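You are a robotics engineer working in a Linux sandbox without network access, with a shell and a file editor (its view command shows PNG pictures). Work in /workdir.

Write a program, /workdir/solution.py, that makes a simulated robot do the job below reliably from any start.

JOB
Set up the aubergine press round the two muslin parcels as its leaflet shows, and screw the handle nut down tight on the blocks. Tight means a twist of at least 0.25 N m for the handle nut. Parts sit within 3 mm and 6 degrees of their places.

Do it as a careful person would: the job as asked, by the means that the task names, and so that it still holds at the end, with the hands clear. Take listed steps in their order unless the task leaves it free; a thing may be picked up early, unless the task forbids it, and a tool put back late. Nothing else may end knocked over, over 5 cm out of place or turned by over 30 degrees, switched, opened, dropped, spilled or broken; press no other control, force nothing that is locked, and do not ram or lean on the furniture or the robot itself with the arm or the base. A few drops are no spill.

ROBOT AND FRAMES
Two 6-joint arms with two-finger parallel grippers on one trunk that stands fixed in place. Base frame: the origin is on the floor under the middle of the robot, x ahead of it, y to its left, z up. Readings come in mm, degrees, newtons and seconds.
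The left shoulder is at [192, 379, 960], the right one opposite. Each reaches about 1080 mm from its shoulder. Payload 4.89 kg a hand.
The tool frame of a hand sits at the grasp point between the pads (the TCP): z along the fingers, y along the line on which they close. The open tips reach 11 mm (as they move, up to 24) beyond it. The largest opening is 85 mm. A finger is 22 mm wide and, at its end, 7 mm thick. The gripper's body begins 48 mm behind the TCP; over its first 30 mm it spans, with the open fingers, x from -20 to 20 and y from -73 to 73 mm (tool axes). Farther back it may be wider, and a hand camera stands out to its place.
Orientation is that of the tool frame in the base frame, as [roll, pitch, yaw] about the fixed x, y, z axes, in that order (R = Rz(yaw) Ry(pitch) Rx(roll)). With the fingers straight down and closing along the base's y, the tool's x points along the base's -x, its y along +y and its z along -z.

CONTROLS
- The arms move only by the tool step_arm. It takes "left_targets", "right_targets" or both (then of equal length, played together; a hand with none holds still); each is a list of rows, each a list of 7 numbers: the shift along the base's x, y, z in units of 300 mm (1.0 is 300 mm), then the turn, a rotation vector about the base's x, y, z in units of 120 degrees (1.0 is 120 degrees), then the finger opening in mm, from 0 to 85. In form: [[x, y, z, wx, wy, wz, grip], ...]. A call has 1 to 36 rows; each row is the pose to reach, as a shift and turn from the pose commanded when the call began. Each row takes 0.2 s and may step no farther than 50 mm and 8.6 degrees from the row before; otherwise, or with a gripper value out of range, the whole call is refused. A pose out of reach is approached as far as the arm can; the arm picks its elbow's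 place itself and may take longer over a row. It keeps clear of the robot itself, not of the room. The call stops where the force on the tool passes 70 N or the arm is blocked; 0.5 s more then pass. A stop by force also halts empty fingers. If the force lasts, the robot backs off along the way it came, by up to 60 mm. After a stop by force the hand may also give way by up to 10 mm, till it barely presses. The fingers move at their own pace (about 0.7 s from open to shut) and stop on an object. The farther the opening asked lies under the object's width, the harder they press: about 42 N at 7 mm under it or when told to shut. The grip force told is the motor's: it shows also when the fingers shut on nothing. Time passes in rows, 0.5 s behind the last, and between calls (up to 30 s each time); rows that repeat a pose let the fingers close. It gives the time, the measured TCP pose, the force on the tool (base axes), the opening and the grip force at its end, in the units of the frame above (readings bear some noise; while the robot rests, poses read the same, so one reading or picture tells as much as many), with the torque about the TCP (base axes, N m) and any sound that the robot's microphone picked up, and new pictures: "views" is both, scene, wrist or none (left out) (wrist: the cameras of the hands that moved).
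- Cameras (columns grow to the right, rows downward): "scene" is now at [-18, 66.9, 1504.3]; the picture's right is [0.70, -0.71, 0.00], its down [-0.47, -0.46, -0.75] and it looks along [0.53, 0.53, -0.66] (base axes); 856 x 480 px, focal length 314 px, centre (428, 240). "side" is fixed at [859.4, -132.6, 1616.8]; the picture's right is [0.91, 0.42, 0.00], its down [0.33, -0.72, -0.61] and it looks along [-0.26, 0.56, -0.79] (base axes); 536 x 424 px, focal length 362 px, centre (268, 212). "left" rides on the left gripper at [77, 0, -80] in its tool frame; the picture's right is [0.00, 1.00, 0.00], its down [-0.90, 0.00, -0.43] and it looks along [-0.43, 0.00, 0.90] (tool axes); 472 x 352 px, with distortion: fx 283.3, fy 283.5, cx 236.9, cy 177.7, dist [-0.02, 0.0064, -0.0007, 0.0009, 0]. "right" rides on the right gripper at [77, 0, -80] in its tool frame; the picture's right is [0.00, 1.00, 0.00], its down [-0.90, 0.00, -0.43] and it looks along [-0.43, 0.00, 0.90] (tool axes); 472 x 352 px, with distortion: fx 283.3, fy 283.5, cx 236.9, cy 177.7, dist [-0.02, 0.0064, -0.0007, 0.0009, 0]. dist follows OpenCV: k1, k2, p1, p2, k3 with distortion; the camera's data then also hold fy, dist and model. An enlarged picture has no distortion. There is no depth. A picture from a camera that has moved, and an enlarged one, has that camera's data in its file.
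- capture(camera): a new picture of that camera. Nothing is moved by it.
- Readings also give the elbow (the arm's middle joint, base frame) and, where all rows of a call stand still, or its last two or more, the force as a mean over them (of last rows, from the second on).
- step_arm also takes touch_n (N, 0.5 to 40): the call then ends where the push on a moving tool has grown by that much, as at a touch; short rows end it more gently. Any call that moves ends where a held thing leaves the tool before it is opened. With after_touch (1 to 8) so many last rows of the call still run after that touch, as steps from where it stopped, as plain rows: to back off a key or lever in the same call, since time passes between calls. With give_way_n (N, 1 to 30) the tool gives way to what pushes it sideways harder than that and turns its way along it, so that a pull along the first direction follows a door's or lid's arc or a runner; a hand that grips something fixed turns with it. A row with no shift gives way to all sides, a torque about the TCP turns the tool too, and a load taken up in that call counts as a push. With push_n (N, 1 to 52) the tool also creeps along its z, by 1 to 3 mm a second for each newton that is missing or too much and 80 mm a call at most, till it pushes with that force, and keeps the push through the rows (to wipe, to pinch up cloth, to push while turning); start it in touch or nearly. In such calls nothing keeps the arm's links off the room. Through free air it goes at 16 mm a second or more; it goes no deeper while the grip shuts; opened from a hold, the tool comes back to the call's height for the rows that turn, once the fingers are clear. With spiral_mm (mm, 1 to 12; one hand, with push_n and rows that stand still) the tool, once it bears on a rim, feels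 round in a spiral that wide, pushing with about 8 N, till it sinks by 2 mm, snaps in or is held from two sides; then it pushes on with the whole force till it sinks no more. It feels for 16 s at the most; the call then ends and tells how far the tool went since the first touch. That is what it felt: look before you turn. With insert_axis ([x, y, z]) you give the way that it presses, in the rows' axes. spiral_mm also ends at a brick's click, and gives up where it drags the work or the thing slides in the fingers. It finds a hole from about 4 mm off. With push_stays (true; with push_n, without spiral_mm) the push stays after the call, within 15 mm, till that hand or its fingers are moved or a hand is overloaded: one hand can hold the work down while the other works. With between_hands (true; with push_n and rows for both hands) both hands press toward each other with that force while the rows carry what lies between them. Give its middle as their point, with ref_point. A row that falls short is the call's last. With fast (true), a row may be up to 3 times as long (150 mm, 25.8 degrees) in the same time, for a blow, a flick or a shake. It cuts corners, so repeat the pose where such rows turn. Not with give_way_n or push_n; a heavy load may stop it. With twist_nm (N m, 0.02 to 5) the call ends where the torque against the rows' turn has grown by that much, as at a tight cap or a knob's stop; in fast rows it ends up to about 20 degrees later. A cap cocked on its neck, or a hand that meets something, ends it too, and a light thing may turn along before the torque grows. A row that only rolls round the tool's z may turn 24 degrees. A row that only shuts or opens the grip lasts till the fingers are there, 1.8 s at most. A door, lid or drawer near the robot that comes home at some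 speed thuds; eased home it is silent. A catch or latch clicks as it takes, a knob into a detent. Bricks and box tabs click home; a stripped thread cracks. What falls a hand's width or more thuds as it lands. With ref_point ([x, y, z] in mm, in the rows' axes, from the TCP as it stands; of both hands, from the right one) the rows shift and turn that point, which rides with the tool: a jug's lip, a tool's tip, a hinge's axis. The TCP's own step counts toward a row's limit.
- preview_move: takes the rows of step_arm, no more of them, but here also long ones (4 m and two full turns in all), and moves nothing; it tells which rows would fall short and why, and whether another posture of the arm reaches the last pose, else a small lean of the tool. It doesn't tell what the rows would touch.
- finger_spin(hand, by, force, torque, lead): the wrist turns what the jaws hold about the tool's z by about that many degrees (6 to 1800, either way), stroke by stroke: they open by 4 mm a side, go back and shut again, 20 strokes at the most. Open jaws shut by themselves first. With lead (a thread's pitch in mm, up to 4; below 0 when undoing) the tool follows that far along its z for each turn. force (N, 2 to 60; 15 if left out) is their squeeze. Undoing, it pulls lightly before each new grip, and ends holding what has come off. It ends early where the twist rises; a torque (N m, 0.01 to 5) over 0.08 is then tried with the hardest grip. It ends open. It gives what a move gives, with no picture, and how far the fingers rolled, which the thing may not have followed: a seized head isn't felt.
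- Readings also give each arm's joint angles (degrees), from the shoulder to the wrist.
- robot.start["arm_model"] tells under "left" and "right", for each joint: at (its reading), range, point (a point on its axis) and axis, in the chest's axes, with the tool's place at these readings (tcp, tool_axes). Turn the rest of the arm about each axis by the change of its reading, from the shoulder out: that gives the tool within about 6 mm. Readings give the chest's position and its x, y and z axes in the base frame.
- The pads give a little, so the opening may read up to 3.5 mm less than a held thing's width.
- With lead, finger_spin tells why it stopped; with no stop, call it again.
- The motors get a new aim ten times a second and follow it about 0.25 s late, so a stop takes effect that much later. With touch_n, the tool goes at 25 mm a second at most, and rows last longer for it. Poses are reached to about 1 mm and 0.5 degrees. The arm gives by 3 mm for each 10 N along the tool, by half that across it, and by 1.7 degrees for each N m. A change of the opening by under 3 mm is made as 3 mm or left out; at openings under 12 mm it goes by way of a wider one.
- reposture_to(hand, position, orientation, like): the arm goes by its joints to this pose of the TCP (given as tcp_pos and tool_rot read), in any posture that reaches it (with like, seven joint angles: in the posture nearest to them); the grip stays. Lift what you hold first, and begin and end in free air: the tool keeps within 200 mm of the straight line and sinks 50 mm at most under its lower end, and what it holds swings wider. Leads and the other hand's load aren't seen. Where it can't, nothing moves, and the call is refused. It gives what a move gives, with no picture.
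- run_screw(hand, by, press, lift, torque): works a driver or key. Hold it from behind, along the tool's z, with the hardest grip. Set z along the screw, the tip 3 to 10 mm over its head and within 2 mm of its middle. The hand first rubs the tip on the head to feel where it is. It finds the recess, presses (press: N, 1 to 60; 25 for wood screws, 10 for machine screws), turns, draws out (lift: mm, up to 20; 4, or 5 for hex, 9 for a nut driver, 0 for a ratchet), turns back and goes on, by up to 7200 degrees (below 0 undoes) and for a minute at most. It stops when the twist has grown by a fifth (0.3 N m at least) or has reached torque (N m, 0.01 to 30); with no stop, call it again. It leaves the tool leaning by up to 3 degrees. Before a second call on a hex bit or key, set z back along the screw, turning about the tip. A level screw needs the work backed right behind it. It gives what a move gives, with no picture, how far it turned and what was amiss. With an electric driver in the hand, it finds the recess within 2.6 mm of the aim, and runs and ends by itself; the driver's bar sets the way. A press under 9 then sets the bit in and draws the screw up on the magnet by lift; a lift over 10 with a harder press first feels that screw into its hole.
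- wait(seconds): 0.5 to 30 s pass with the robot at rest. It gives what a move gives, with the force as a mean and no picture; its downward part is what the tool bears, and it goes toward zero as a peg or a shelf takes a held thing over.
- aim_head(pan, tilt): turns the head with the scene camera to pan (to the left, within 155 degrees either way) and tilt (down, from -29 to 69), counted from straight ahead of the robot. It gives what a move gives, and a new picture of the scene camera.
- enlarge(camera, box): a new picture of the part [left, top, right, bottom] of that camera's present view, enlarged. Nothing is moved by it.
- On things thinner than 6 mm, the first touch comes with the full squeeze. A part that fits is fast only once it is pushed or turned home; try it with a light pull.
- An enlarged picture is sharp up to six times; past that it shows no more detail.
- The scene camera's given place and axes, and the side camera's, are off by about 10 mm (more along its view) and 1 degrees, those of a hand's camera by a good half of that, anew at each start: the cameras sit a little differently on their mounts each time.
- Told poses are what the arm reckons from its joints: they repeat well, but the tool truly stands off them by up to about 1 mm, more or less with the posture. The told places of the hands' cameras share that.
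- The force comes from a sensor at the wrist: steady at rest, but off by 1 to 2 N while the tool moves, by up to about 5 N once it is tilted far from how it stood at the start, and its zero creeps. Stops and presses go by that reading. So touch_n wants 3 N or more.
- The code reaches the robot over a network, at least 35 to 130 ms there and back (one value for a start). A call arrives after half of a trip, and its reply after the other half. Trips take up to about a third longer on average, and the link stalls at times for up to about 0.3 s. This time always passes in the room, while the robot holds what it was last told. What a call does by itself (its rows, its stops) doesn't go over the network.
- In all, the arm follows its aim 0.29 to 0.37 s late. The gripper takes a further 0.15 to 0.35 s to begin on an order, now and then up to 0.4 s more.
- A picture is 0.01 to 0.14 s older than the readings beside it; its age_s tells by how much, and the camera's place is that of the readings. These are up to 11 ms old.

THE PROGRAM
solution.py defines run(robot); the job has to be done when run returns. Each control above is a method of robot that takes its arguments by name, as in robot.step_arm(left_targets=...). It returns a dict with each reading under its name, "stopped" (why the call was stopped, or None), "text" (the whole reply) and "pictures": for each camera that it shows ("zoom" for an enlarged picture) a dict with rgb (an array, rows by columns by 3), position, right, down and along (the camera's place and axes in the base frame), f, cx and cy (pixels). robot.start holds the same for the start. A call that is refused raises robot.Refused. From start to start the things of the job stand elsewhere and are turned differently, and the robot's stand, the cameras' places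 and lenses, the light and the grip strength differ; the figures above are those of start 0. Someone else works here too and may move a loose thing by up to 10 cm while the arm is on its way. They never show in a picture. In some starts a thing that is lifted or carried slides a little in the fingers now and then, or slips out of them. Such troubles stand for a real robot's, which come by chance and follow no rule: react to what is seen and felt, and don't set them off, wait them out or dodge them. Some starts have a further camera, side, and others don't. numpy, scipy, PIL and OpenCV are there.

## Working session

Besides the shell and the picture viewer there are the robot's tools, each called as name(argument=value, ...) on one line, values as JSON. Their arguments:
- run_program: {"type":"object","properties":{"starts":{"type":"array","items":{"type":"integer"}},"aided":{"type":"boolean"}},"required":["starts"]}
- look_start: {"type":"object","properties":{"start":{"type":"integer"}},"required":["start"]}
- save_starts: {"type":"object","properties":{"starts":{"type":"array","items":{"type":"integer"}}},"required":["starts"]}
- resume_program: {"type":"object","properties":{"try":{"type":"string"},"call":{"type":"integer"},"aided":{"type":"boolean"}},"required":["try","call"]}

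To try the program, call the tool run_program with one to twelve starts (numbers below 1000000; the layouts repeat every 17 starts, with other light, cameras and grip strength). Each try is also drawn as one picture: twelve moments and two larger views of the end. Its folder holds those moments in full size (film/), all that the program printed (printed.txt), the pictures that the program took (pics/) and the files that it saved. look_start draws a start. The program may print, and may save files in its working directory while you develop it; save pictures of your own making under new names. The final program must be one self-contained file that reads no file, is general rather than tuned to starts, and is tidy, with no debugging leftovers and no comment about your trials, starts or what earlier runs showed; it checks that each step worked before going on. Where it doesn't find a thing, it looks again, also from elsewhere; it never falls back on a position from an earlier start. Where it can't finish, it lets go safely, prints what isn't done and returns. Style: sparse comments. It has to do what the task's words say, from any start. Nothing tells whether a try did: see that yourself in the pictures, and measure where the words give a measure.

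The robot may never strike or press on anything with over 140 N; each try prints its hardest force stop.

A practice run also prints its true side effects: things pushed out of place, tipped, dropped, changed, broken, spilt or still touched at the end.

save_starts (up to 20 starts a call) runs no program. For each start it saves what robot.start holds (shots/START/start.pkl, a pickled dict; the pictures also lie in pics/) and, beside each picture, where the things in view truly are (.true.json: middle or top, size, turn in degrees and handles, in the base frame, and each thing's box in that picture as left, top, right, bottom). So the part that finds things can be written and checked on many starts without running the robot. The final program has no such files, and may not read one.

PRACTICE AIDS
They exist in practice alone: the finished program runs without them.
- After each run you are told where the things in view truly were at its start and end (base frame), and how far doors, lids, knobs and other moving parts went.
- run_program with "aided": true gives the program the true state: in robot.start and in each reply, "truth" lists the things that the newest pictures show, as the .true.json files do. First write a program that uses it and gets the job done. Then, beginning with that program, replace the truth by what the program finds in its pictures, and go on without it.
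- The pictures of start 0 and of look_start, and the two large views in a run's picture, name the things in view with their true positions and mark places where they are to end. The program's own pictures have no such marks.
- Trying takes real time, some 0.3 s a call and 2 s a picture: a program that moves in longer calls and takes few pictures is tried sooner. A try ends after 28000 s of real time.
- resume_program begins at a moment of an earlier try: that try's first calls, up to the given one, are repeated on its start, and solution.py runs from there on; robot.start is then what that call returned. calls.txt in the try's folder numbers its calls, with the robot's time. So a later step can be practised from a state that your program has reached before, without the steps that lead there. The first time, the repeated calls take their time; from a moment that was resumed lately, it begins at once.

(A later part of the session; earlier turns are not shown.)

```bash
cd /workdir; ls; ls dev | head -80; wc -l src/*.py
```

```text
dev
k0.py
m0.png
m1.png
pics
runs
shots
solution.py
src
start0
tr.py
P16.pkl
P16b.pkl
P16c.pkl
b1.py
build.sh
c16.pkl
cal.pkl
ch.py
ck.py
dv.py
e1.py
e18.py
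e2.py
e3.py
e4.py
e5.py
e6.py
e7.py
e8.py
e9.py
ed.py
final.py
final_sol.py
g1.py
g2.py
g3.py
g4.py
g5.py
g6.py
g7.py
h1.py
h2.py
h3.py
h4.py
hook_ch.py
hook_drop.py
hook_leaf.py
hook_n.py
hook_p.py
hook_s10.py
hook_s3.py
hook_top.py
ih.py
l1.py
l2.py
lay.py
lg.sh
mont.py
mp.py
mv.py
old_b_tail.py
p1.py
p2.py
p3.py
p4.py
p5.py
p6.py
p7.py
p8.py
p9.py
q.py
rec.py
res.sh
s0.txt
s1.txt
sg.py
sim.py
sl.py
sol.py
sol_old.py
src_015
src_017
src_019
src_024
src_034
src_035
src_037
src_039
src_042
src_044
   310 src/a_shapes.py
   204 src/b_vision.py
   298 src/c_search.py
   218 src/d_arm.py
   345 src/e_grasps.py
   946 src/f_job.py
  2321 total
```

```bash
cd /workdir; cat src/f_job.py
```

```text
# ---------------------------------------------------------------- the bench

class Bench:
    """Knows where things are, and looks for them."""

    def __init__(self, robot):
        self.robot = robot
        self.arms = [Arm(robot, name) for name in HANDS]
        self.pan = self.frame = None
        self.fixtures, self.trays, self.loose, self.built = [], {}, [], {}
        self.views, self.homes, self.refuted, self.searched = [], [], [], False

    def things(self, *without):
        return [body for body in (self.pan, *self.loose, *self.built.values()) if body and body not in without]

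    def obstacles(self, *without):
        return [*self.things(*without), *self.fixtures, *self.trays.values()]

    def missing(self, shape):
        return KIT[shape].count - sum(body.shape is shape for body in self.things())

    def in_press(self, body):
        return body.heights[0] > TRAY + 3 and norm((body.middle - self.pan.middle)[:2]) < 90

    @property
    def ready(self):
        return [arm for arm in self.arms if arm.calibrated]

    def parking(self, arm):
        """A pose near an arm's shoulder, as far from the pan as the room allows."""
        places = [at(*arm.shoulder[:2], 1080, bearing) @ shift(470) @ DOWN for bearing in range(-25, 26, 5)]
        places = [place for place in places if arm.clearance(place, self.fixtures, 85) > 25] or places
        pan = np.zeros(3) if self.pan is None else self.pan.middle
        return max(places, key=lambda p: arm.side * np.cross(pan - arm.shoulder, p[:3, 3] - arm.shoulder)[2])

    def park(self, arm):
        place, other = self.parking(arm), self.arms[arm is self.arms[0]]
        if norm((place - arm.pose)[:3, 3]) > 60:
            arm.travel(place, self.obstacles() + other.bulk)
        other.neighbour = [Body(PARKED_ARM, arm.pose)]

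    def employ(self, arm):
        for other in self.arms:
            if other is not arm:
                self.park(other)

    def head_views(self):
        yield View(self.robot.start["pictures"]["scene"])
        for arm in self.arms:
            self.park(arm)
        for pan in (0, 40, -40):
            yield View(self.robot.aim_head(pan=pan, tilt=40)["pictures"]["scene"])
        if "side" in self.robot.start["pictures"]:
            yield View(self.robot.capture(camera="side")["pictures"]["side"])

    def find_press(self, first=0):
        for view in islice(self.head_views(), first, None):
            centre = spot_pan(view, (750, 0), 750)
            table = None if centre is None else spot_table(view, centre)
            if table is not None:
                self.pan, self.frame = Body(PAN, at(*centre, TABLE)), table
                # Till the leaflet is measured, the arms keep out of all the room that it might take.
                self.fixtures = [Body(ROOM, table)] + [Body(LEAFLET, table @ shift(x, 185)) for x in (-60, 60)]
                return
        raise Trouble("the pan on its table isn't in sight")

    def calibrate(self, arm):
        """Finds the hand camera's mount and the pan from six views of it."""
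        poses = []
        for distance, *aim in ((250, 0, 0), (330, 10, 22), (330, 10, -22), (250, 0, 0), (380, -14, 0), (300, 14, 0)):
            options = arm.viewpoints(self.pan.pose[:3, 3] + 25 * UP, distance, self.obstacles(), aim)
            options = [p for p in options if (p @ CAMERA)[2, 2] < -0.72]
            if options:
                poses.append(max(options, key=lambda p: -0.01 * lean(p) + min(
                    [2.0] + [norm(p[:3, :3] - q[:3, :3]) for q in poses])))
        if len(poses) < 5:
            return
        self.employ(arm)
        sightings = []
        for pose in 3 * sorted(poses, key=lambda p: arm.posture(p).roll):
            arm.travel(pose, self.obstacles(), opening=85)
            view = arm.look(apply(self.pan.pose, prism(arc(115), 0, 30)))
            pan = sight_pan(view, self.pan.pose[:2, 3])
            if pan is None:
                centre = spot_pan(arm.look(), self.pan.pose[:2, 3], 250)
                self.pan.pose = self.pan.pose if centre is None else at(*centre, TABLE)
                continue
            self.pan.pose = at(*pan.pose[:2, 3], TABLE)
            sightings = [*sightings, (view, pan)][-len(poses):]
            result = solve_mount(sightings) if len(sightings) == len(poses) else None
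            if result is not None:
                (arm.mount, self.pan.pose), arm.cast, arm.calibrated = result, table_colour(sightings), True
                log("cal", arm.name, untwist(arm.mount), self.pan)
                return

    def views_of(self, spot, points=None):
        """Three views of a spot on the table from different sides, enlarged to the points if there are any."""
        target, views = np.r_[spot[:2], TABLE + 50], []
        arm = min(self.ready, key=lambda a: norm(a.shoulder - target))
        self.employ(arm)
        options = (arm.viewpoints(target, 400, self.obstacles(), (8, 0))
                   or arm.viewpoints(target, 520, self.obstacles(), (8, 0)))
        outward = np.sign(apply(inv(self.frame), target)[0]) or 1
        for x, y in ((-95, -160), (105, -90), (5, 80))[:len(options)]:
            eye, now = target + self.frame[:3, :3] @ (outward * x, y, 0), arm.posture(arm.pose, 5)
            costs = [norm((p @ CAMERA)[:2, 3] - eye[:2]) + 0.4 * abs(arm.posture(p).roll - (now.roll if now else 0))
                     for p in options]
            arm.travel(options.pop(np.argmin(costs)), self.obstacles(), opening=85)
            views.append(arm.look(points))
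        if points is None:
            self.views = (self.views + views)[-9:]
        return views

    def on_table(self, body, views):
        x, y, _ = apply(inv(self.frame), body.middle)
        showing = sum(view.shows(body.middle[None], self.fixtures)[0] for view in views)
        return abs(x) < HALF_WIDTH and y > -FRONT - 15 and showing > 1 and min(map(body.gap, self.fixtures)) > -10

    def resting(self, views, spot, shapes, fallen):
        """Candidates for the missing parts of these shapes that rest level round a spot."""
        for shape in filter(self.missing, shapes):
            for rest in KIT[shape].rests[:None if fallen else 1]:
                for body in search(shape, views, spot, 280, rest=rest, count=KIT[shape].count + 3):
                    if self.on_table(body, views):
                        fit(body, views, on_level(body, height=3), windows=(3, 2, 1.5))
                        merit = likeness(body, views) / KIT[shape].sure
                        settle(body, views, self.things())
                        yield merit, body

    def borne(self, body):
        """Whether the table or other things lie under a body on all sides of its middle."""
        points = apply(body.pose, body.shape.points)
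        touching = np.any([points[:, 2] < TRAY + 14] + [other.distance(points) < 8 for other in self.obstacles()], 0)
        return ((points[touching] - body.middle)[:, :2] @ arc(1, 8).T > -6).any(0).all()

    def slanted(self, views, spot, half):
        """Candidates for the missing parts that lie anyhow round a spot."""
        for shape in filter(self.missing, KIT):
            for body in tumble(shape, views, spot, half, self.obstacles()):
                fit(body, views, anyhow(body), self.things(), (3, 2, 1.5))
                if self.on_table(body, views) and self.borne(body):
                    yield likeness(body, views, self.things()) / max(KIT[shape].sure, 0.36), body

    def examine(self, body):
        """Measures a candidate from close by, at whatever slant it lies; None if it isn't there."""
        views = self.views_of(body.middle, body.middle + prism(arc(body.shape.radius + 12), 0, 0))
        others = self.things()
        if len(views) < 2:
            return None
        tries = [Body(body.shape, body.pose), *tumble(body.shape, views, body.middle, 80, self.obstacles())]
        tries = [other for other in tries if norm(other.middle - body.middle) < 45]
        sure, seen = best_fit(tries, views, anyhow, others)
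        held, level = best_fit([Body(body.shape, body.pose)], views, lambda b: on_level(b, height=1), others)
        log("examine", body, held, seen, sure, likeness(seen, views, others), view=views[0], bodies=[seen])
        seen = level if held > sure - 0.04 else seen
        if seen.shape is PARCEL:
            turn_right_side_up(seen, views)
        sure = np.median([support(seen, [view], others) for view in views])
        if sure > 0.6 and likeness(seen, views, others) > KIT[body.shape].sure and self.distinct(seen, views):
            return seen
        return None

    def distinct(self, body, views):
        """Whether a candidate is more than a known part that lies at its place or in line with it."""
        core = apply(body.pose, body.shape.core)
        shares = [view.shows(2 * core - view.pose[:3, 3], self.loose).mean() for view in views]
        return body.overlap(self.things()) < 0.25 and (not views or np.median(shares) > 0.3)

    def adopt(self, candidates, views=()):
        """Takes the best candidates for loose parts; with the views that they come from, only after a close look."""
        misses = 0
        for merit, body in sorted(candidates, key=lambda candidate: -candidate[0]):
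            doubted = sum(norm(body.middle - spot) < 30 for spot in self.refuted) > 1
            if merit > 1 and self.missing(body.shape) and self.distinct(body, views) and not doubted:
                seen = self.examine(body) if views else body
                if seen is not None:
                    self.loose.append(seen)
                    log("found", seen, merit)
                else:
                    self.refuted.append(body.middle)
                    misses += 1
                    if misses == 2:
                        return

    def survey(self):
        spots = apply(self.frame, [(-265, 25, 0), (265, 25, 0)])
        sights = [self.views_of(spot) for spot in spots]
        leaflet = spot_leaflet(self.views, self.frame) if self.views else None
        log("leaflet", None if leaflet is None else untwist(inv(self.frame) @ leaflet)[[0, 1, 5]])
        if leaflet is not None:
            self.fixtures[1:] = [Body(LEAFLET, leaflet)]
        self.find_trays(self.views)
        for spot, views, shapes in zip(spots, sights, ((STAVE, HOOP), (PARCEL, BOARD, BLOCK, NUT))):
            for fallen in (False, True) if views else ():
                self.adopt(self.resting(views, spot, shapes, fallen))
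        self.homes = [Body(b.shape, b.pose) for b in self.loose if b.shape is not STAVE and lean(b.pose) < 5]

    def find_trays(self, views):
        for shape, x in zip(TRAYS, (-265, 265)):
            near = self.trays[shape].pose if shape in self.trays else self.frame @ shift(x, 25)
            showing = [view for view in views if view.frames(apply(near, shape.edges[:, :3])).mean() > 0.65]
            tray = spot_tray(shape, showing, near, self.things()) if len(showing) > 1 else None
            if tray is not None:
                log("tray", untwist(inv(near) @ tray.pose)[[0, 1, 5]], support(tray, showing, self.things()))
                self.trays[shape] = tray

    def look_round(self, spot):
        """Looks afresh at everything round a spot."""
        views = self.views_of(spot)
        if not views:
            return
        self.find_trays(views)
        if norm((self.pan.middle - spot)[:2]) < 180:
            self.find_pan(views)
            self.review()
        for body in [body for body in self.loose if not self.in_press(body)]:
            corners, others = apply(body.pose, body.shape.corners), self.obstacles(body)
            showing = [v for v in views if v.frames(corners).all() and v.shows(corners, others).mean() > 0.6]
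            near = norm((body.middle - spot)[:2]) < 230
            if near and len(showing) > 1 and support(body, showing, self.things(body)) < 0.4:
                self.loose.remove(body)
                log("gone", body)
        self.adopt(self.resting(views, spot, KIT, True), views)
        self.adopt(self.slanted(views, spot, 210), views)

    def seek(self, near):
        """Searches the table, from near a spot outward, until no part is missing."""
        spots = apply(self.frame, [(-265, 25, 0), (265, 25, 0), (0, -40, 0), (-330, 200, 0), (330, 200, 0),
                                   (-450, -40, 0), (450, -40, 0)])
        for spot in sorted(spots, key=lambda spot: norm((spot - near)[:2])):
            if any(map(self.missing, KIT)) and not self.searched:
                self.look_round(spot)
        self.searched = any(map(self.missing, KIT))

    def find_pan(self, views):
        def merit(pan):
            built = [Body(b.shape, pan.pose @ inv(self.pan.pose) @ b.pose) for b in self.built.values()]
            fit(pan, views, on_level(pan), built, (3, 2, 1.5, 1))
            spout = np.mean([is_red(v, apply(pan.pose, SPOUT)) for v in views])
            return support(pan, views, built) + 0.1 * spout
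        guesses = [self.pan, *search(PAN, views, self.pan.middle, 150, TABLE, count=2)]
        pans = [Body(PAN, guess.pose @ turn(z=yaw)) for guess in guesses for yaw in range(0, 360, 45)]
        best, pan = max(((merit(pan), pan) for pan in pans), key=lambda option: option[0])
        log("find_pan", pan, best, view=views[0], bodies=[pan])
        if best > 0.45:
            self.move_press(pan.pose)

    def move_press(self, pose):
        for body in list(filter(self.in_press, self.things(self.pan))):
            body.pose = pose @ inv(self.pan.pose) @ body.pose
        self.pan.pose = pose

    def measure_pan(self, views, held=()):
        """Measures the pan's place anew; False if too little of it shows there."""
        others = [*filter(self.in_press, self.things(self.pan)), *held]
        tries = [Body(PAN, shift(*offset) @ self.pan.pose) for offset in [(0, 0), *arc(3.5, 6)]]
        sure, pan = best_fit(tries, views, lambda body: on_level(body, 2, 1), others, (2, 1.5, 1, 0.8), 0.25)
        log("pan", untwist(inv(self.pan.pose) @ pan.pose)[[0, 1, 5]], sure, view=views[0], bodies=[pan] + others)
        if sure < 0.45:
            return False
        self.move_press(pan.pose)
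        return True

    def check_press(self, view, held=()):
        """Makes sure of the press's place; where little of the pan shows, the parts in it vouch for it."""
        if not self.measure_pan([view], held):
            if sum(support(body, [view], [*self.things(body), *held]) > 0.6 for body in self.built.values()) < 2:
                raise Lost(self.pan)

    @property
    def front(self):
        """The step of the parcel on the robot's side of the pan."""
        return int(self.pan.pose[:3, 1] @ self.pan.middle > 0)

    def places(self, k):
        """Step k's places; till the staves go in, the front parcel may wait farther out."""
        places = [self.pan.pose @ place for place in STEPS[k].places]
        if k == self.front and len(self.built) <= 2:
            places += [places[0] @ shift(y=share * FINGER_ROOM) for share in (0.5, 1)]
< truncated lines 282-652 >
...pose @ place @ inv(arm.load.pose)

        hovers = [shift(*outward * share) @ raised(target(), entry.hover) for share in (1, 0.7, 0.4, 0.2)]
        arm.travel(next((pose for pose in hovers if arm.posture(pose, 14.0)), hovers[-1]), self.obstacles())
        for attempt in range(3):
            self.look_at_press(arm)
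            if arm.clearance(target(), self.obstacles(), arm.width + 3) < -2:
                raise Trouble(f"the {shape.name} lies badly in the fingers")
            deeper = 0 if entry.drop else 2.5 + arm.slid
            arm.lower(raised(target(), -deeper), entry.straight, 18 if shape in (STAVE, NUT) else 8)
            log("set", untwist(inv(target()) @ arm.pose), arm.force, arm.torque, arm.stopped)
            if attempt and shape in (STAVE, NUT) and arm.gripping and (arm.pose - target())[2, 3] > entry.sag:
                arm.feel_in()
                log("spiral", untwist(inv(target()) @ arm.pose), arm.force, arm.stopped)
            if entry.drop and arm.stopped:
                arm.rise(0.8)
            view, body = self.look_at_press(arm, False), arm.held
            height = misfit(body, [self.pan.pose @ place])[0][2]
            down = height < entry.sag + 1.8 * attempt * (shape is BLOCK)
            if down and not entry.drop:
                body.pose = raised(body.pose, -height)
                if shape is not STAVE:
                    fit(body, [view], on_level(body, 0.5, 0.5), self.things(), (2, 1.5, 1, 0.8))
                arm.load.pose = inv(arm.pose) @ body.pose
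            offset, angle = misfit(body, [self.pan.pose @ place])
            log("seat", offset, angle, "height", height, support(body, [view], self.things()), view=view, bodies=[body])
            if down and (shape is STAVE or norm(offset[:2]) < 1.5 + 0.4 * attempt and angle < 3.5):
                self.built[k] = Body(shape, raised(self.let_go(arm).pose, -entry.drop))
                return self.inspect(arm, k)
            if arm.slid > 5 and not down:
                break
            arm.rise(6 if down else 12)
        raise Trouble(f"the {shape.name} doesn't go into its place", self.pan.middle)

    def inspect(self, arm, k):
        """Checks the part just set, and the others of its kind."""
        view, right = arm.look(apply(self.pan.pose, prism(arc(90), 0, 110))), True
        self.check_press(view)
        for j, body in self.built.items():
            if body.shape is STEPS[k].shape:
                goals, others = self.places(j), self.things(body)
                poses = [body.pose, min(goals, key=lambda goal: norm(goal - body.pose))]
                poses += [body.pose @ turn(z=yaw) for yaw in (-4, 4) if body.shape is PARCEL]
                tries = [Body(body.shape, pose) for pose in poses]
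                sure, seen = best_fit(tries, [view], lambda b: on_level(b, yaw=2, height=0.3, tilt=0.5), others)
                log("placed" if j == k else "  other", j, *misfit(seen, goals), sure, *["WRONG"][:int(disorder(seen, goals) > 1)], view=view if j == k else None, bodies=[seen])
                if j == k or sure > 0.7:
                    body.pose = seen.pose
                    right = right and sure > 0.5 and disorder(seen, goals) < 1
        if not right:
            raise Trouble(f"a {STEPS[k].shape.name} seems to sit wrong", self.pan.middle)
        self.start_afresh()

    def push_in(self, k):
        """Slides a parcel into its place, across the room that was left for a finger."""
        def pushing(gap):
            return self.places(k)[0] @ shift(y=gap) @ PUSH

        self.pushes += 1
        arm = min(self.ready, key=lambda a: strain(a, pushing(13), 70))
        self.employ(arm)
        arm.travel(raised(pushing(13), 70), self.obstacles(), opening=0)
        self.check_press(arm.look(apply(self.pan.pose, prism(arc(95), 0, 55))))
        arm.lower(pushing(13), 70)
        if not arm.stopped:
            arm.move(pushing(0), length=2, rest=2, touch_n=8)
            log("pushed", self.outward(k), untwist(inv(pushing(0)) @ arm.pose), arm.force, arm.stopped)
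            self.built[k].pose = self.built[k].pose @ shift(y=-self.outward(k))
            arm.move(pushing(8), length=4)
        arm.rise(70)
        outlooks = [raised(self.places(k)[0] @ grasp.pose, 60) for grasp in KIT[PARCEL].grasps if grasp.cost < 2]
        arm.travel(min(outlooks, key=lambda pose: strain(arm, pose, 0)), self.obstacles(), opening=40)
        self.inspect(arm, k)

    def bend_over(self, pan):
        """How far the better arm's elbow is still bent with its hand over the spindle."""
        postures = [arm.posture(pan @ at(0, 0, NUT_START + 28, yaw) @ HUB_GRASP.pose, 1.0)
                    for arm in self.ready for yaw in (0, 180)]
        return max((posture.bend for posture in postures if posture), default=0)

    def fetch_press(self):
        """Brings the press within the arms' reach."""
        move = max(self.press_moves(), default=None,
                   key=lambda move: min(self.bend_over(move @ self.pan.pose), 38) - norm(move[:2, 3]) / 20)
        if move is None or not self.carry_press(move):
            raise Trouble("the press is out of reach")

    def carry_press(self, move):
        """Lifts the press by its spindle and shifts it; False if no hand gets there."""
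        plan = best_plan(self.ready, self.pan, [move @ self.pan.pose], self.obstacles(self.pan), self.shunned)
        if plan is None:
            return False
        arm = plan.arm
        self.employ(arm)
        arm.travel(raised(self.pan.pose @ plan.grasp.pose, 50), self.obstacles(), opening=40)
        self.check_press(arm.look(apply(self.pan.pose, prism(arc(95), 0, 100))))
        grip = self.pan.pose @ plan.grasp.pose
        arm.lower(grip, 40)
        arm.grip(3)
        log("fetch", move[:2, 3], arm.width, arm.force, arm.stopped)
        if not arm.gripping or abs(arm.width - plan.grasp.width) > 3:
            arm.grip(40)
            raise Lost(self.pan)
        arm.move(raised(grip, 14), length=4)
        log("lift", arm.width, arm.force, arm.stopped)
        arm.move(move @ raised(grip, 14), length=5, touch_n=15)
        arm.lower(raised(arm.pose, -20), 20, slow=20, touch=8)
        log("fetched", untwist(inv(move @ grip) @ arm.pose), arm.force, arm.stopped)
        self.move_press(shift(*(arm.pose - grip)[:2, 3]) @ self.pan.pose)
        arm.grip(40)
        arm.rise(50)
        self.doubts.append(self.pan.middle)
        return True

    def grip_nut(self, arm, nut):
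        """Takes the hub between the bar's arms, with the wrist wound back."""
        grasp = HUB_GRASP

        def target():
            return at(*self.pan.pose[:2, 3], nut.pose[2, 3], heading(nut.pose[:, 0])) @ grasp.pose

        for _ in range(2):
            posture = arm.posture(raised(target(), 28), 8.0)
            if posture is None or abs(posture.roll + 75) > 92:
                nut.pose = nut.pose @ turn(z=180)
        above, now = raised(target(), 28), arm.posture(arm.pose, 5.0)
        if now and posture and norm((arm.pose - above)[:3, 3]) < 8 and lean(arm.pose) < 2:
            arm.roll(arm.posture(above, 8.0).roll - now.roll)
        else:
            arm.travel(above, self.obstacles(), grasp.width + 13)
        view, others = arm.look(apply(self.pan.pose, prism(arc(90), 0, 150))), self.things(nut)
        self.check_press(view)
        tries = [Body(NUT, nut.pose @ turn(z=wrap(yaw, 180))) for yaw in range(0, 180, 10)]
        sure, seen = best_fit(tries, [view], lambda body: on_level(body, 1, 5, 1), others, (3, 1.5, 1))
        log("nut", untwist(inv(nut.pose) @ seen.pose), seen.pose[2, 3] - TABLE, sure, view=view, bodies=[seen])
        if sure < 0.4:
            raise Trouble("the nut isn't seen on the spindle")
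        nut.pose = seen.pose
        arm.lower(target(), 24, slow=0)
        if arm.pose[2, 3] > target()[2, 3] + 3:
            raise Trouble("the fingers don't get down to the nut's hub")
        arm.grip(grasp.width - 9)
        if not arm.gripping or abs(arm.width - grasp.width) > 3:
            raise Trouble("the fingers have no hold on the nut")

    def pull_tight(self, arm, zero, aim):
        """Turns on in small steps, till the fingers bear on the bar if need be; True once the twist is at the aim."""
        twists = []  #dev
        for _ in range(18):
            arm.play([arm.pose @ turn(z=angle) for angle in (1.5, 3, 3, 3)], twist_nm=0.5)
            twists.append(arm.torque[2] - zero)  #dev
            if arm.torque[2] - zero >= aim or arm.stopped:
                break
        log("tight", np.array(twists), aim, arm.width, arm.stopped)
        return arm.torque[2] - zero >= aim

    def screw_down(self):
        nut = self.built[len(STEPS) - 1]
        poses = [at(*nut.pose[:3, 3], yaw) @ HUB_GRASP.pose for yaw in (0, 120, 240)]
        arm = min(self.ready, key=lambda a: min(strain(a, pose, 28) for pose in poses) + self.shunned[a, NUT])
        self.shunned[arm, NUT] += 1
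        self.employ(arm)
        for _ in range(30):
            self.grip_nut(arm, nut)
            zero, hold, tight = arm.torque[2], inv(arm.pose) @ nut.pose, False
            if not arm.roll(min(180, 115 - arm.posture(arm.pose, 5.0).roll), 15, push_n=4, twist_nm=0.15):
                tight = self.pull_tight(arm, zero, TWIST_AIMS[min(self.pulls, len(TWIST_AIMS) - 1)])
                self.pulls += 1
            nut.pose = arm.pose @ hold
            log("turn", nut.pose[2, 3] - TABLE, arm.force, arm.torque, zero, arm.stopped)
            arm.grip(arm.width + 13)
            arm.rise(28)
            if tight:
                if nut.pose[2, 3] - TABLE > NUT_SEAT + 4:
                    raise Trouble("the nut binds above the blocks")
                self.tight = True
                return
        raise Trouble("the nut doesn't come tight")

    def free_hand(self, arm):
        """After a trouble: stands what the hand still holds where it is safe, and lifts the hand."""
        arm.read(self.robot.wait(seconds=0.5))
        if arm.load is None:
            arm.grip(max(arm.opening, arm.width + 10))
        elif not arm.gripping:
            self.doubts.append(arm.held.middle)
            arm.load = None
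        if arm.pose[2, 3] < TABLE + 230:
            arm.rise(40)
        if arm.load is not None:
            self.put_aside(arm)

    def put_aside(self, arm):
        """Stands the held part in the open, or else lays it there as flat as the hold allows."""
        shape, hold = arm.load.shape, inv(arm.load.pose)

        def fitting(goals):
            return (goal for goal in goals if strain(arm, goal @ hold, 60) < 5
                    and min(map(Body(shape, goal).gap, self.obstacles())) > 4
                    and arm.clearance(goal @ hold, self.obstacles(), min(85, arm.width + RELEASE)) > 0)

        def lying():
            bodies = [Body(shape, turn(z=yaw) @ turn(y=tilt) @ DOWN @ arm.load.pose)
                      for tilt in range(-54, 55, 9) for yaw in range(0, 360, 45)]
            places = np.array(self.open_places(shape, shape.radius + 5))
            for body, place in product(sorted(bodies, key=lambda b: round(b.middle[2] - b.heights[0])), places):
                yield shift(*place - (*body.middle[:2], body.heights[0])) @ body.pose

        goals = list(fitting(self.stops(shape))) or list(islice(fitting(lying()), 20))
        if not goals:
            raise Trouble(f"there is no place for the {shape.name}")
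        tries = self.shunned[arm, "aside"]
        self.shunned[arm, "aside"] += 1
        self.set_down(arm, goals[5 * tries % len(goals)], tries % 2 == 1)

    def advance(self):
        """Does the next thing that is still to do."""
        todo = [k for k in range(len(STEPS)) if k not in self.built]
        if self.frame is None or not self.ready:
            self.find_press(first=int(self.frame is not None))
            for arm in self.arms:
                self.calibrate(arm)
            if not self.ready:
                raise Trouble("no hand camera gets a good look at the pan")
        elif not self.surveyed:
            self.survey()
            self.surveyed = True
            self.seek(self.pan.middle)
        elif self.doubts:
            spot = self.doubts.pop()
            self.look_round(spot)
            if not self.doubts:
                self.seek(spot)
        elif len(todo) > 2 and self.bend_over(self.pan.pose) < 27:
            self.fetch_press()
        elif 1 - self.front in todo:
            self.set_part(1 - self.front)
        elif sorted(self.built) == [0, 1] and self.outward(self.front) > 1.3 and self.pushes < 5:
            self.push_in(self.front)
        elif todo:
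            self.set_part(todo[0])
        else:
            self.screw_down()

    def work(self):
        """Works until the press is tight or nothing gets it further; gives the last trouble."""
        rounds, trouble = Counter(), None
        while not self.tight and rounds[len(self.built)] < 48 and sum(rounds.values()) < 200:
            rounds[len(self.built)] += 1
            try:
                for arm in self.arms if trouble else ():
                    self.free_hand(arm)
                trouble = None
                checkpoint(self)
                self.advance()
            except (Trouble, self.robot.Refused) as error:
                trouble = error
                rounds[len(self.built)] += 6 * isinstance(error, DeadEnd)
                log("TROUBLE", str(error)[:200])
                if getattr(error, "spot", None) is not None:
                    self.doubts.append(error.spot)
        return trouble

    def finish(self):
        """Lets go of anything still held, on whatever lies under it, and draws the arms back."""
        for arm in self.arms:
            for action in (self.free_hand, self.put_down_here, self.park):
                try:
                    action(arm)
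                except (Trouble, self.robot.Refused) as error:
                    print("While clearing the hands:", error)

    def put_down_here(self, arm):
        if arm.load is not None:
            arm.lower(raised(arm.pose, TABLE - 2 - arm.held.heights[0]), 400, touch=5)
            self.let_go(arm)

    def faults(self):
        """What isn't done."""
        todo = Counter(step.shape.name for k, step in enumerate(STEPS) if k not in self.built)
        faults = [f"{count} x {name} not set" for name, count in todo.items()]
        faults += [f"a {body.shape.name} seems to sit off its place" for k, body in self.built.items()
                   if body.shape is not NUT and disorder(body, self.places(k)) > 1.15]
        return faults + ["the nut isn't tight"] * (not self.tight)


def run(robot):
    job = Job(robot)
    trouble = job.work()
    job.finish()
    faults = job.faults()
    if faults:
        print("Not done:", "; ".join(faults) + ".", *([f"The last trouble: {trouble}."] if trouble else []))
    else:
        print("The press is set up and its nut is tight.")
```

```bash
cd /workdir; sed -n 280,655p src/f_job.py
```

```text
        if k == self.front and len(self.built) <= 2:
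            places += [places[0] @ shift(y=share * FINGER_ROOM) for share in (0.5, 1)]
        return places

    def outward(self, k):
        """How far a parcel stands outside its place."""
        return (inv(self.places(k)[0]) @ self.built[k].pose @ shift(*PARCEL.middle))[1, 3] - PARCEL.middle[1]

    def sight_in_press(self, shape, views):
        """Forgets the parts of a shape in the press, and gives those that the views show there.

        While a part is missing it may hide others, so those already set are kept.
        """
        doubted = self.loose if any(map(self.missing, KIT)) else self.things()
        known = [body for body in doubted if body.shape is shape and self.in_press(body)]
        self.built = {k: body for k, body in self.built.items() if body not in known}
        self.loose = [body for body in self.loose if body not in known]
        places = [self.places(k)[0] for k, step in enumerate(STEPS) if step.shape is shape]
        tries = [Body(shape, pose) for pose in places + [body.pose for body in known]]
        tries += search(shape, views, self.pan.middle, 110, places[0][2, 3], count=KIT[shape].count + 1)
        ranked, found = [], []
        for body in tries:
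            others = self.things() + [other for other in known if other.gap(body) > -1]
            fit(body, views, on_level(body, height=1, tilt=1), others, (3, 2, 1.5, 1))
            merit = likeness(body, views, others)
            expected = any(norm(body.middle - other.middle) < 4 for other in known)
            if merit > 0.22 and expected or merit > 0.36 and support(body, views, others) > 0.55:
                ranked.append((merit, body))
        for merit, body in sorted(ranked, key=lambda option: -option[0]):
            if all(body.gap(other) > -1 for other in found + self.things() if other.shape is shape):
                log("  in press", body, merit, *misfit(body, [min((p for k, s in enumerate(STEPS) if s.shape is shape for p in self.places(k)), key=lambda p: norm(p - body.pose))]))
                found.append(body)
        return found[:self.missing(shape)]

    def review(self):
        """Works out afresh which of the topmost parts sit in their places; those that sit wrong count as loose."""
        views = self.views_of(self.pan.middle, apply(self.pan.pose, prism(arc(95), 0, 150)))
        first = min(k for k in range(len(STEPS) + 1) if k not in self.built)
        if len(views) < 2 or first == len(STEPS):
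            return
        self.measure_pan(views)
        shape, found = STEPS[first].shape, self.sight_in_press(STEPS[first].shape, views)
        if first and not found:
            shape, found = STEPS[first - 1].shape, self.sight_in_press(STEPS[first - 1].shape, views)
        self.loose += found
        for body, k in product(found, [k for k, step in enumerate(STEPS) if step.shape is shape]):
            places = self.places(k)
            error = disorder(body, places)
            if error < 1 or error < 1.5 and not best_plan(self.ready, body, places, self.obstacles(body), Counter()):
                self.loose.remove(body)
                self.built[k] = body
        log("review", len(self.built), len(self.loose), view=views[0], bodies=found)
        self.adopt(self.slanted(views, self.pan.middle, 120), views)

    def bare(self, points, views):
        """How much of the table under the points the views show bare."""
        table, other = bare_table(points * (1, 1, 0) + TABLE * UP, views, self.things())
        return table.sum() / max(table.sum() + other.sum(), 1)

    def press_moves(self):
        """Shifts that take the press to a free place on the bare table."""
        views, moves = self.views_of(self.pan.middle), []
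        others = [body for body in self.loose + self.fixtures if not self.in_press(body)]
        for x, y in product(range(-60, 61, 15), range(-150, 81, 10)) if views else ():
            move = shift(*self.frame[:3, :3] @ (x, y, 0))
            pan = Body(PAN, move @ self.pan.pose)
            if (apply(inv(self.frame), pan.middle)[1] > 110 - FRONT and min(map(pan.gap, others)) > 8
                    and self.bare(apply(pan.pose, prism(arc(98), 0, 0)), views) > 0.93):
                moves.append(move)
        return moves

    def open_places(self, shape, reach):
        """Places with so much room: on the bare table near the pan, on a tray, or where such a part stood."""
        def roomy(grid, room):
            free = np.min([body.distance(grid) for body in self.obstacles()], axis=0) > room
            return sorted(grid[free, :2], key=lambda p: norm(p - self.pan.middle[:2]) + 0.3 * norm(p))

        def bare(spot):
            points = np.vstack([prism(arc(r, 10) + spot, TABLE, TABLE) for r in (reach / 2, reach)])
            plain, other = bare_table(points, self.views, self.things())
            return (plain > 0).all() and other.sum() < 0.08 * plain.sum()

        table = ground(self.pan.middle, 240, 20, TABLE + 10).reshape(-1, 3)
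        spots = [(*spot, TABLE) for spot in roomy(table, reach + 15) if bare(spot)]
        floors = [apply(tray.pose, ground((0, 0), 100, 10, 10).reshape(-1, 3)) for tray in self.trays.values()]
        spots += [(*spot, TRAY) for spot in (roomy(np.vstack(floors), reach) if floors else ())]
        places = []
        for spot in spots:
            if all(norm(np.subtract(spot, place)) > 45 for place in places):
                places.append(spot)
        return places[:10] + [(*home.middle[:2], home.heights[0]) for home in self.homes if home.shape is shape]

    def stops(self, shape, *without):
        """Poses in which a part can stand upright for a while."""
        places = self.open_places(shape, norm((shape.corners - shape.middle)[:, :2], axis=1).max() + 12)
        poses = [at(*place, yaw) @ shift(*-shape.middle[:2]) for place in places for yaw in range(0, 360, 30)]
        return [pose for pose in poses if min(map(Body(shape, pose).gap, self.obstacles(*without))) > 4]


# ---------------------------------------------------------------- the job

# The fingers may slip round the hub before the first aim is reached; all lie well over the 0.25 N m asked.
TWIST_AIMS = 0.46, 0.40, 0.37, 0.35, 0.33


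class Job(Bench):
    def __init__(self, robot):
        super().__init__(robot)
        self.surveyed = self.tight = False
        self.doubts, self.shunned, self.pulls, self.pushes = [], Counter(), 0, 0

    def goals(self, k):
        """The poses of step k's part.

        A parcel's leave a finger's room beside the other parcel, a block's run through the boards' seats.
        """
        shape, places = STEPS[k]
        if shape is PARCEL and 1 - k in self.built:
            room = np.clip(FINGER_ROOM - self.outward(1 - k), 0, FINGER_ROOM + 1 if k == self.front else 1)
            places = [places[0] @ shift(y=room)]
        if shape is BLOCK:
            seats = [apply(inv(self.pan.pose) @ board.pose, [(x, 24.6, 0) for x in (-SEAT_OFFSET, SEAT_OFFSET)])
                     for board in self.built.values() if board.shape is BOARD]
            a, b = (pair[abs(pair[:, 0] - places[0][0, 3]).argmin()] for pair in seats)
            places = [at((a[0] + b[0]) / 2, 0, places[0][2, 3], heading(a - b) + yaw) for yaw in (-90, 90)]
        return [raised(self.pan.pose @ place, KIT[shape].entry.drop) for place in places]

    def options(self, k):
        """The parts for step k with their direct plans: fallen ones first, then those that leave the easiest ones."""
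        shape, goals = STEPS[k].shape, self.goals(k)
        bodies = [body for body in self.loose if body.shape is shape]
        later = [j for j, step in enumerate(STEPS) if step.shape is shape and j != k and j not in self.built]
        taking = [strains(self.ready, shape, twins(body)).min(0) for body in bodies]
        setting = [strains(self.ready, shape, self.goals(j)).min(0) for j in later]
        costs = np.array([[min((a + b).min(), 10) for b in setting] for a in taking]).reshape(len(bodies), len(later))
        options = []
        for i, body in enumerate(bodies):
            rest = np.delete(costs, i, 0)
            plan = best_plan(self.ready, body, goals, self.hindrances(body), self.shunned)
            cost = rest[linear_sum_assignment(rest)].sum() + (plan.cost if plan else 14)
            options.append(((upright(body), cost), body, plan))
        return [option[1:] for option in sorted(options, key=lambda option: option[0])]

    def hindrances(self, body):
        """What the hand must keep clear of with this part; the hoop is let go just above the staves."""
        return self.obstacles(body, *(b for b in self.built.values() if body.shape is HOOP and b.shape is STAVE))

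    def set_part(self, k):
        """Sets step k's part, or brings one to where it can be set from."""
        shape = STEPS[k].shape
        if all(body.shape is not shape for body in self.loose):
            self.seek(self.pan.middle)
        options = self.options(k)
        for body, direct in options:
            plan = direct or relay_plan(self.ready, body, self.stops(shape, body), self.goals(k),
                                        self.hindrances(body), self.shunned)
            if plan is not None:
                log("plan", k, plan.body, plan.arm.name, lean(plan.grasp.pose), plan.grasp.width, plan.opening, plan.cost, "direct" if direct else "RELAY %s" % plan.goal[:2, 3])
                self.shunned[plan.arm, id(plan.grasp)] += 1
                self.take(plan)
                return self.deliver(plan, k if direct else None)
            if not upright(body) and self.rescue(body, k):
                return
        self.doubts.append(self.pan.middle)
        if not any(self.rescue(body, k) for body, _ in options if upright(body)):
            self.doubts += [body.middle for body, _ in options[:2]]
            self.loose = [body for body in self.loose if upright(body) or body.shape is not shape]
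            self.refuted.clear()
            self.start_afresh()
            raise DeadEnd(f"no {shape.name} can be brought to its place")

    def start_afresh(self):
        self.shunned.clear()
        self.searched = False

    def rescue(self, body, k):
        """Gets a fallen part to step k's place, or upright, or at least into the open; False if there is no way."""
        others = self.obstacles(body)
        spots = apply(self.frame, list(product(range(-240, 241, 80), (-110, -30), (120, 200))))
        direct = passing_plans(self.ready, body, self.goals(k), spots, others, self.shunned)
        plans = direct or passing_plans(self.ready, body, self.stops(body.shape, body), spots, others, self.shunned)
        first, second = plans or (next(rescues(self.ready, body, others, self.shunned), None), None)
        if first is None:
            return body.heights[0] < TRAY + 10 and (self.draw_out(body) or self.make_room(body))
        log("rescue", body, body.pose[2, 2], first.arm.name, lean(body.pose @ first.grasp.pose), first.grasp.width, first.opening, *([] if second is None else ["PASS", bool(direct), second.start[:3, 3], lean(second.start @ second.grasp.pose), second.grasp.width, second.goal[:3, 3]]))
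        self.take(first)
        if second is None:
            self.put_aside(first.arm)
        else:
            self.pass_on(first.arm, second)
            self.deliver(second, k if direct else None)
        return True

    def deliver(self, plan, k):
        """Brings the held part to the plan's goal: step k's place, or else a stop."""
        if k is None:
            self.set_down(plan.arm, plan.goal)
        else:
            self.put(plan.arm, k, plan.goal)

    def pass_on(self, giver, plan):
        """Hands the held part to the other arm."""
        taker, grasp = plan.arm, plan.grasp
        giver.travel(plan.start @ inv(giver.load.pose), self.obstacles())
        taker.travel(giver.held.pose @ grasp.pose @ shift(z=-PASS_BACK), self.obstacles() + giver.bulk, plan.opening)
        self.check_hold(giver, giver.look(self.around_load(giver)))
        grip = giver.held.pose @ grasp.pose
        taker.move(grip @ shift(z=-PASS_BACK), grip, length=5, touch_n=6)
        arrived = norm((taker.pose - grip)[:3, 3]) < 4
        if arrived:
            taker.grip(grasp.width - 8)
        log("pass", untwist(inv(grip) @ taker.pose), taker.width, taker.force, taker.stopped, view=taker.look(), bodies=[giver.held])
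        passed = arrived and taker.gripping and abs(taker.width + 0.5 - grasp.width) < 3
        if passed:
            taker.load, taker.slid, giver.load = Body(giver.load.shape, inv(taker.pose) @ giver.held.pose), 0.0, None
        idle = giver if passed else taker
        idle.grip(giver.width + 8 if passed else plan.opening)
        idle.move(idle.pose @ shift(z=-PASS_BACK), length=10)
        self.park(idle)
        if not passed:
            raise Trouble(f"the {giver.load.shape.name} can't be handed over")

    def draw_out(self, body):
        """Slides a part to where it can be pinched, with the shut fingertips on its top; False if there is no way."""
        others = self.obstacles(body)

        def merit(move):
            moved = Body(body.shape, shift(*move) @ body.pose)
            edge = apply(inv(self.frame), moved.middle)[1] + FRONT - 60
            bare = self.bare(apply(moved.pose, body.shape.core), self.views) if body.heights[0] < TRAY - 2 else 0
            return (min(moved.gap(other, 50) for other in others) + 8 * min(edge, 0) + 120 * bare - norm(move) / 10
                    - 20 * self.shunned[patch(body.pose), tuple(move)])

        def frees(move):
            return any(rescues(self.ready, Body(body.shape, shift(*move) @ body.pose), others, Counter()))

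        moves = sorted(slides(body, others), key=merit, reverse=True)
        drag = next(drags(self.ready, body, filter(frees, moves), others), None)
        if drag is None:
            return False
        arm, pose, move = drag
        self.shunned[patch(body.pose), tuple(move)] += 1
        self.employ(arm)
        arm.travel(raised(pose, 40), self.obstacles(), opening=0)
        self.loose.remove(body)
        self.doubts.append(body.middle + np.r_[move, 0] / 2)
        arm.lower(raised(pose, -5), 40, slow=14, touch=4)
        log("draw", body, move, arm.name, lean(pose), (arm.pose - pose)[:3, 3], arm.force, arm.stopped)
        pressed = raised(arm.pose, -2.5)
        arm.move(pressed, shift(*move * (1 + 3 / norm(move))) @ pressed, length=4, touch_n=20)
        log("drawn", (arm.pose - pose)[:3, 3], arm.force, arm.stopped)
        arm.rise(60)
        return True

    def make_room(self, body):
        """Takes the press a little away from a part beside it; False if that gains nothing."""
        def gap(move):
            return Body(PAN, move @ self.pan.pose).gap(body, 100)

        if gap(np.eye(4)) > 60:
            return False
        moves = [move for move in self.press_moves() if self.bend_over(move @ self.pan.pose) > 30]
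        move = max(moves, key=gap, default=np.eye(4))
        if gap(move) < gap(np.eye(4)) + 25 or not self.carry_press(move):
            return False
        self.doubts.insert(0, body.middle)
        return True

    def take(self, plan):
        arm, body, grasp = plan.arm, plan.body, plan.grasp
        body.pose, others = plan.start, self.things(body)

        def look(*offsets):
            view, before = arm.look(apply(body.pose, body.shape.corners)), body.middle
            tries = [Body(body.shape, shift(*offset) @ body.pose) for offset in ((0, 0), *offsets)]
            sure, seen = best_fit(tries, [view], on_level, others, (3, 2, 1.5, 1, 1))
            body.pose = seen.pose
            log("look", body, body.middle - before, sure, view=view, bodies=[body])
            return sure, norm(body.middle - before)

        def give_up():
            arm.rise(60)
            self.loose.remove(body)
            raise Lost(body)

        self.shunned[patch(body.pose @ grasp.pose)] += 1
        self.employ(arm)
        arm.travel(approach(body, body.pose @ grasp.pose, grasp.width), self.obstacles(), plan.opening)
        first, _ = look(*arc(4, 4))
        if first < (0.45 if body.shape is PARCEL and not upright(body) else 0.6):
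            give_up()
        target = body.pose @ grasp.pose
        deeper = 1.0 if body.shape is BOARD else 0.0
        arm.lower(raised(target, -deeper), (arm.pose - target)[2, 3] - 10, way=way_up(target))
        log("down", untwist(inv(target) @ arm.pose), arm.force, arm.stopped)
        if upright(body):
            deep = (arm.pose - target)[2, 3] < (2.5 if body.shape in (BOARD, HOOP) else 5)
        else:
            if arm.stopped:
                arm.rise(1)
            deep = bite(body, arm.pose, grasp.width) > 0.45 * bite(body, target, grasp.width)
            log("bite", bite(body, arm.pose, grasp.width), bite(body, target, grasp.width))
        second, moved = look()
        if second < 0.6 * first or moved > 3 or not deep:
            give_up()
        arm.grip(grasp.width - 8)
        log("grip", arm.width, arm.squeeze, arm.force)
        if not arm.gripping or abs(arm.width + 0.5 - grasp.width) > 3:
            arm.grip(plan.opening)
            give_up()
        self.loose.remove(body)
        arm.load, arm.slid = Body(body.shape, inv(arm.pose) @ body.pose), 0.0
        arm.rise(60)
        self.check_hold(arm, arm.look(self.around_load(arm)))

    def around_load(self, arm):
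        corners = apply(arm.held.pose, arm.load.shape.corners)
        return np.vstack([corners, corners - 10 * UP])

    def check_hold(self, arm, view, others=()):
        """Measures how the part lies in the fingers now, and whether it has slid down in them."""
        if not arm.gripping:
            raise Trouble(f"the {arm.load.shape.name} slipped out")
        body = arm.held
        pose = slipped(body, arm.pose, view, np.arange(-arm.slid, 26 - arm.slid, 1.3), others)
        body.pose = body.pose if pose is None else pose
        rolled = [Body(PARCEL, body.pose @ turn(z=yaw)) for yaw in (-9, -6, -3, 3, 6, 9) if body.shape is PARCEL]
        leeway = {body: (0.2, 0.3)} if pose is None else {}
        _, body = best_fit([body, *rolled], [view], lambda b: in_fingers(b, arm.pose, *leeway.get(b, (1, 1))),
                           others, (2, 1.5, 1, 0.8), 0.08)
        arm.slid = max(0.0, arm.slid + (arm.held.middle - body.middle)[2])
        log("hold", untwist(inv(arm.held.pose) @ body.pose), support(body, [view], others), arm.width, np.array(slipped.info[0]), *slipped.info[1:], *["SLID"] * (pose is not None), view=view, bodies=[body])
        arm.load.pose = inv(arm.pose) @ body.pose

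    def let_go(self, arm):
        body = arm.held
        arm.grip(arm.width + RELEASE)
        arm.load = None
        arm.rise(60)
        return body

    def set_down(self, arm, goal, anyhow=False):
        """Stands the held part on the table or a tray; anyhow lets it go at whatever height it touches."""
        arm.travel(raised(goal @ inv(arm.load.pose), 55), self.obstacles())
        self.check_hold(arm, arm.look(self.around_load(arm)))
        arm.lower(raised(goal @ inv(arm.load.pose), -8 - arm.slid), 50, slow=20, touch=5)
        log("set_down", untwist(inv(goal) @ arm.held.pose), arm.force, arm.stopped)
        height = arm.held.pose[2, 3] - goal[2, 3]
        if not arm.gripping or height > 7 and not anyhow:
            raise Trouble("the part didn't come down on the table")
        body = self.let_go(arm)
        body.pose = shift(*(body.pose - goal)[:2, 3]) @ goal
        if abs(height) < 3 and goal[2, 2] > 0.999:
            self.loose.append(body)
        else:
            self.doubts.append(body.middle)

    def look_at_press(self, arm, clear=True):
        """Checks the pan and, while it hangs clear of its seat, the held part."""
        view = arm.look(np.vstack([apply(self.pan.pose, prism(arc(95), 0, 30)), self.around_load(arm)]))
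        if clear or not arm.gripping:
            self.check_hold(arm, view, self.things())
        self.check_press(view, held=[arm.held])
        return view

    def put(self, arm, k, goal):
        """Seats the held part as step k asks and lets go of it."""
        shape, entry, place = STEPS[k].shape, KIT[STEPS[k].shape].entry, inv(self.pan.pose) @ goal
        outward = self.pan.pose[:3, :2] @ apply(place, shape.middle)[:2]
        outward *= entry.outward / max(norm(outward), 1)

        def target():
            return self.pan.pose @ place @ inv(arm.load.pose)

        hovers = [shift(*outward * share) @ raised(target(), entry.hover) for share in (1, 0.7, 0.4, 0.2)]
        arm.travel(next((pose for pose in hovers if arm.posture(pose, 14.0)), hovers[-1]), self.obstacles())
```

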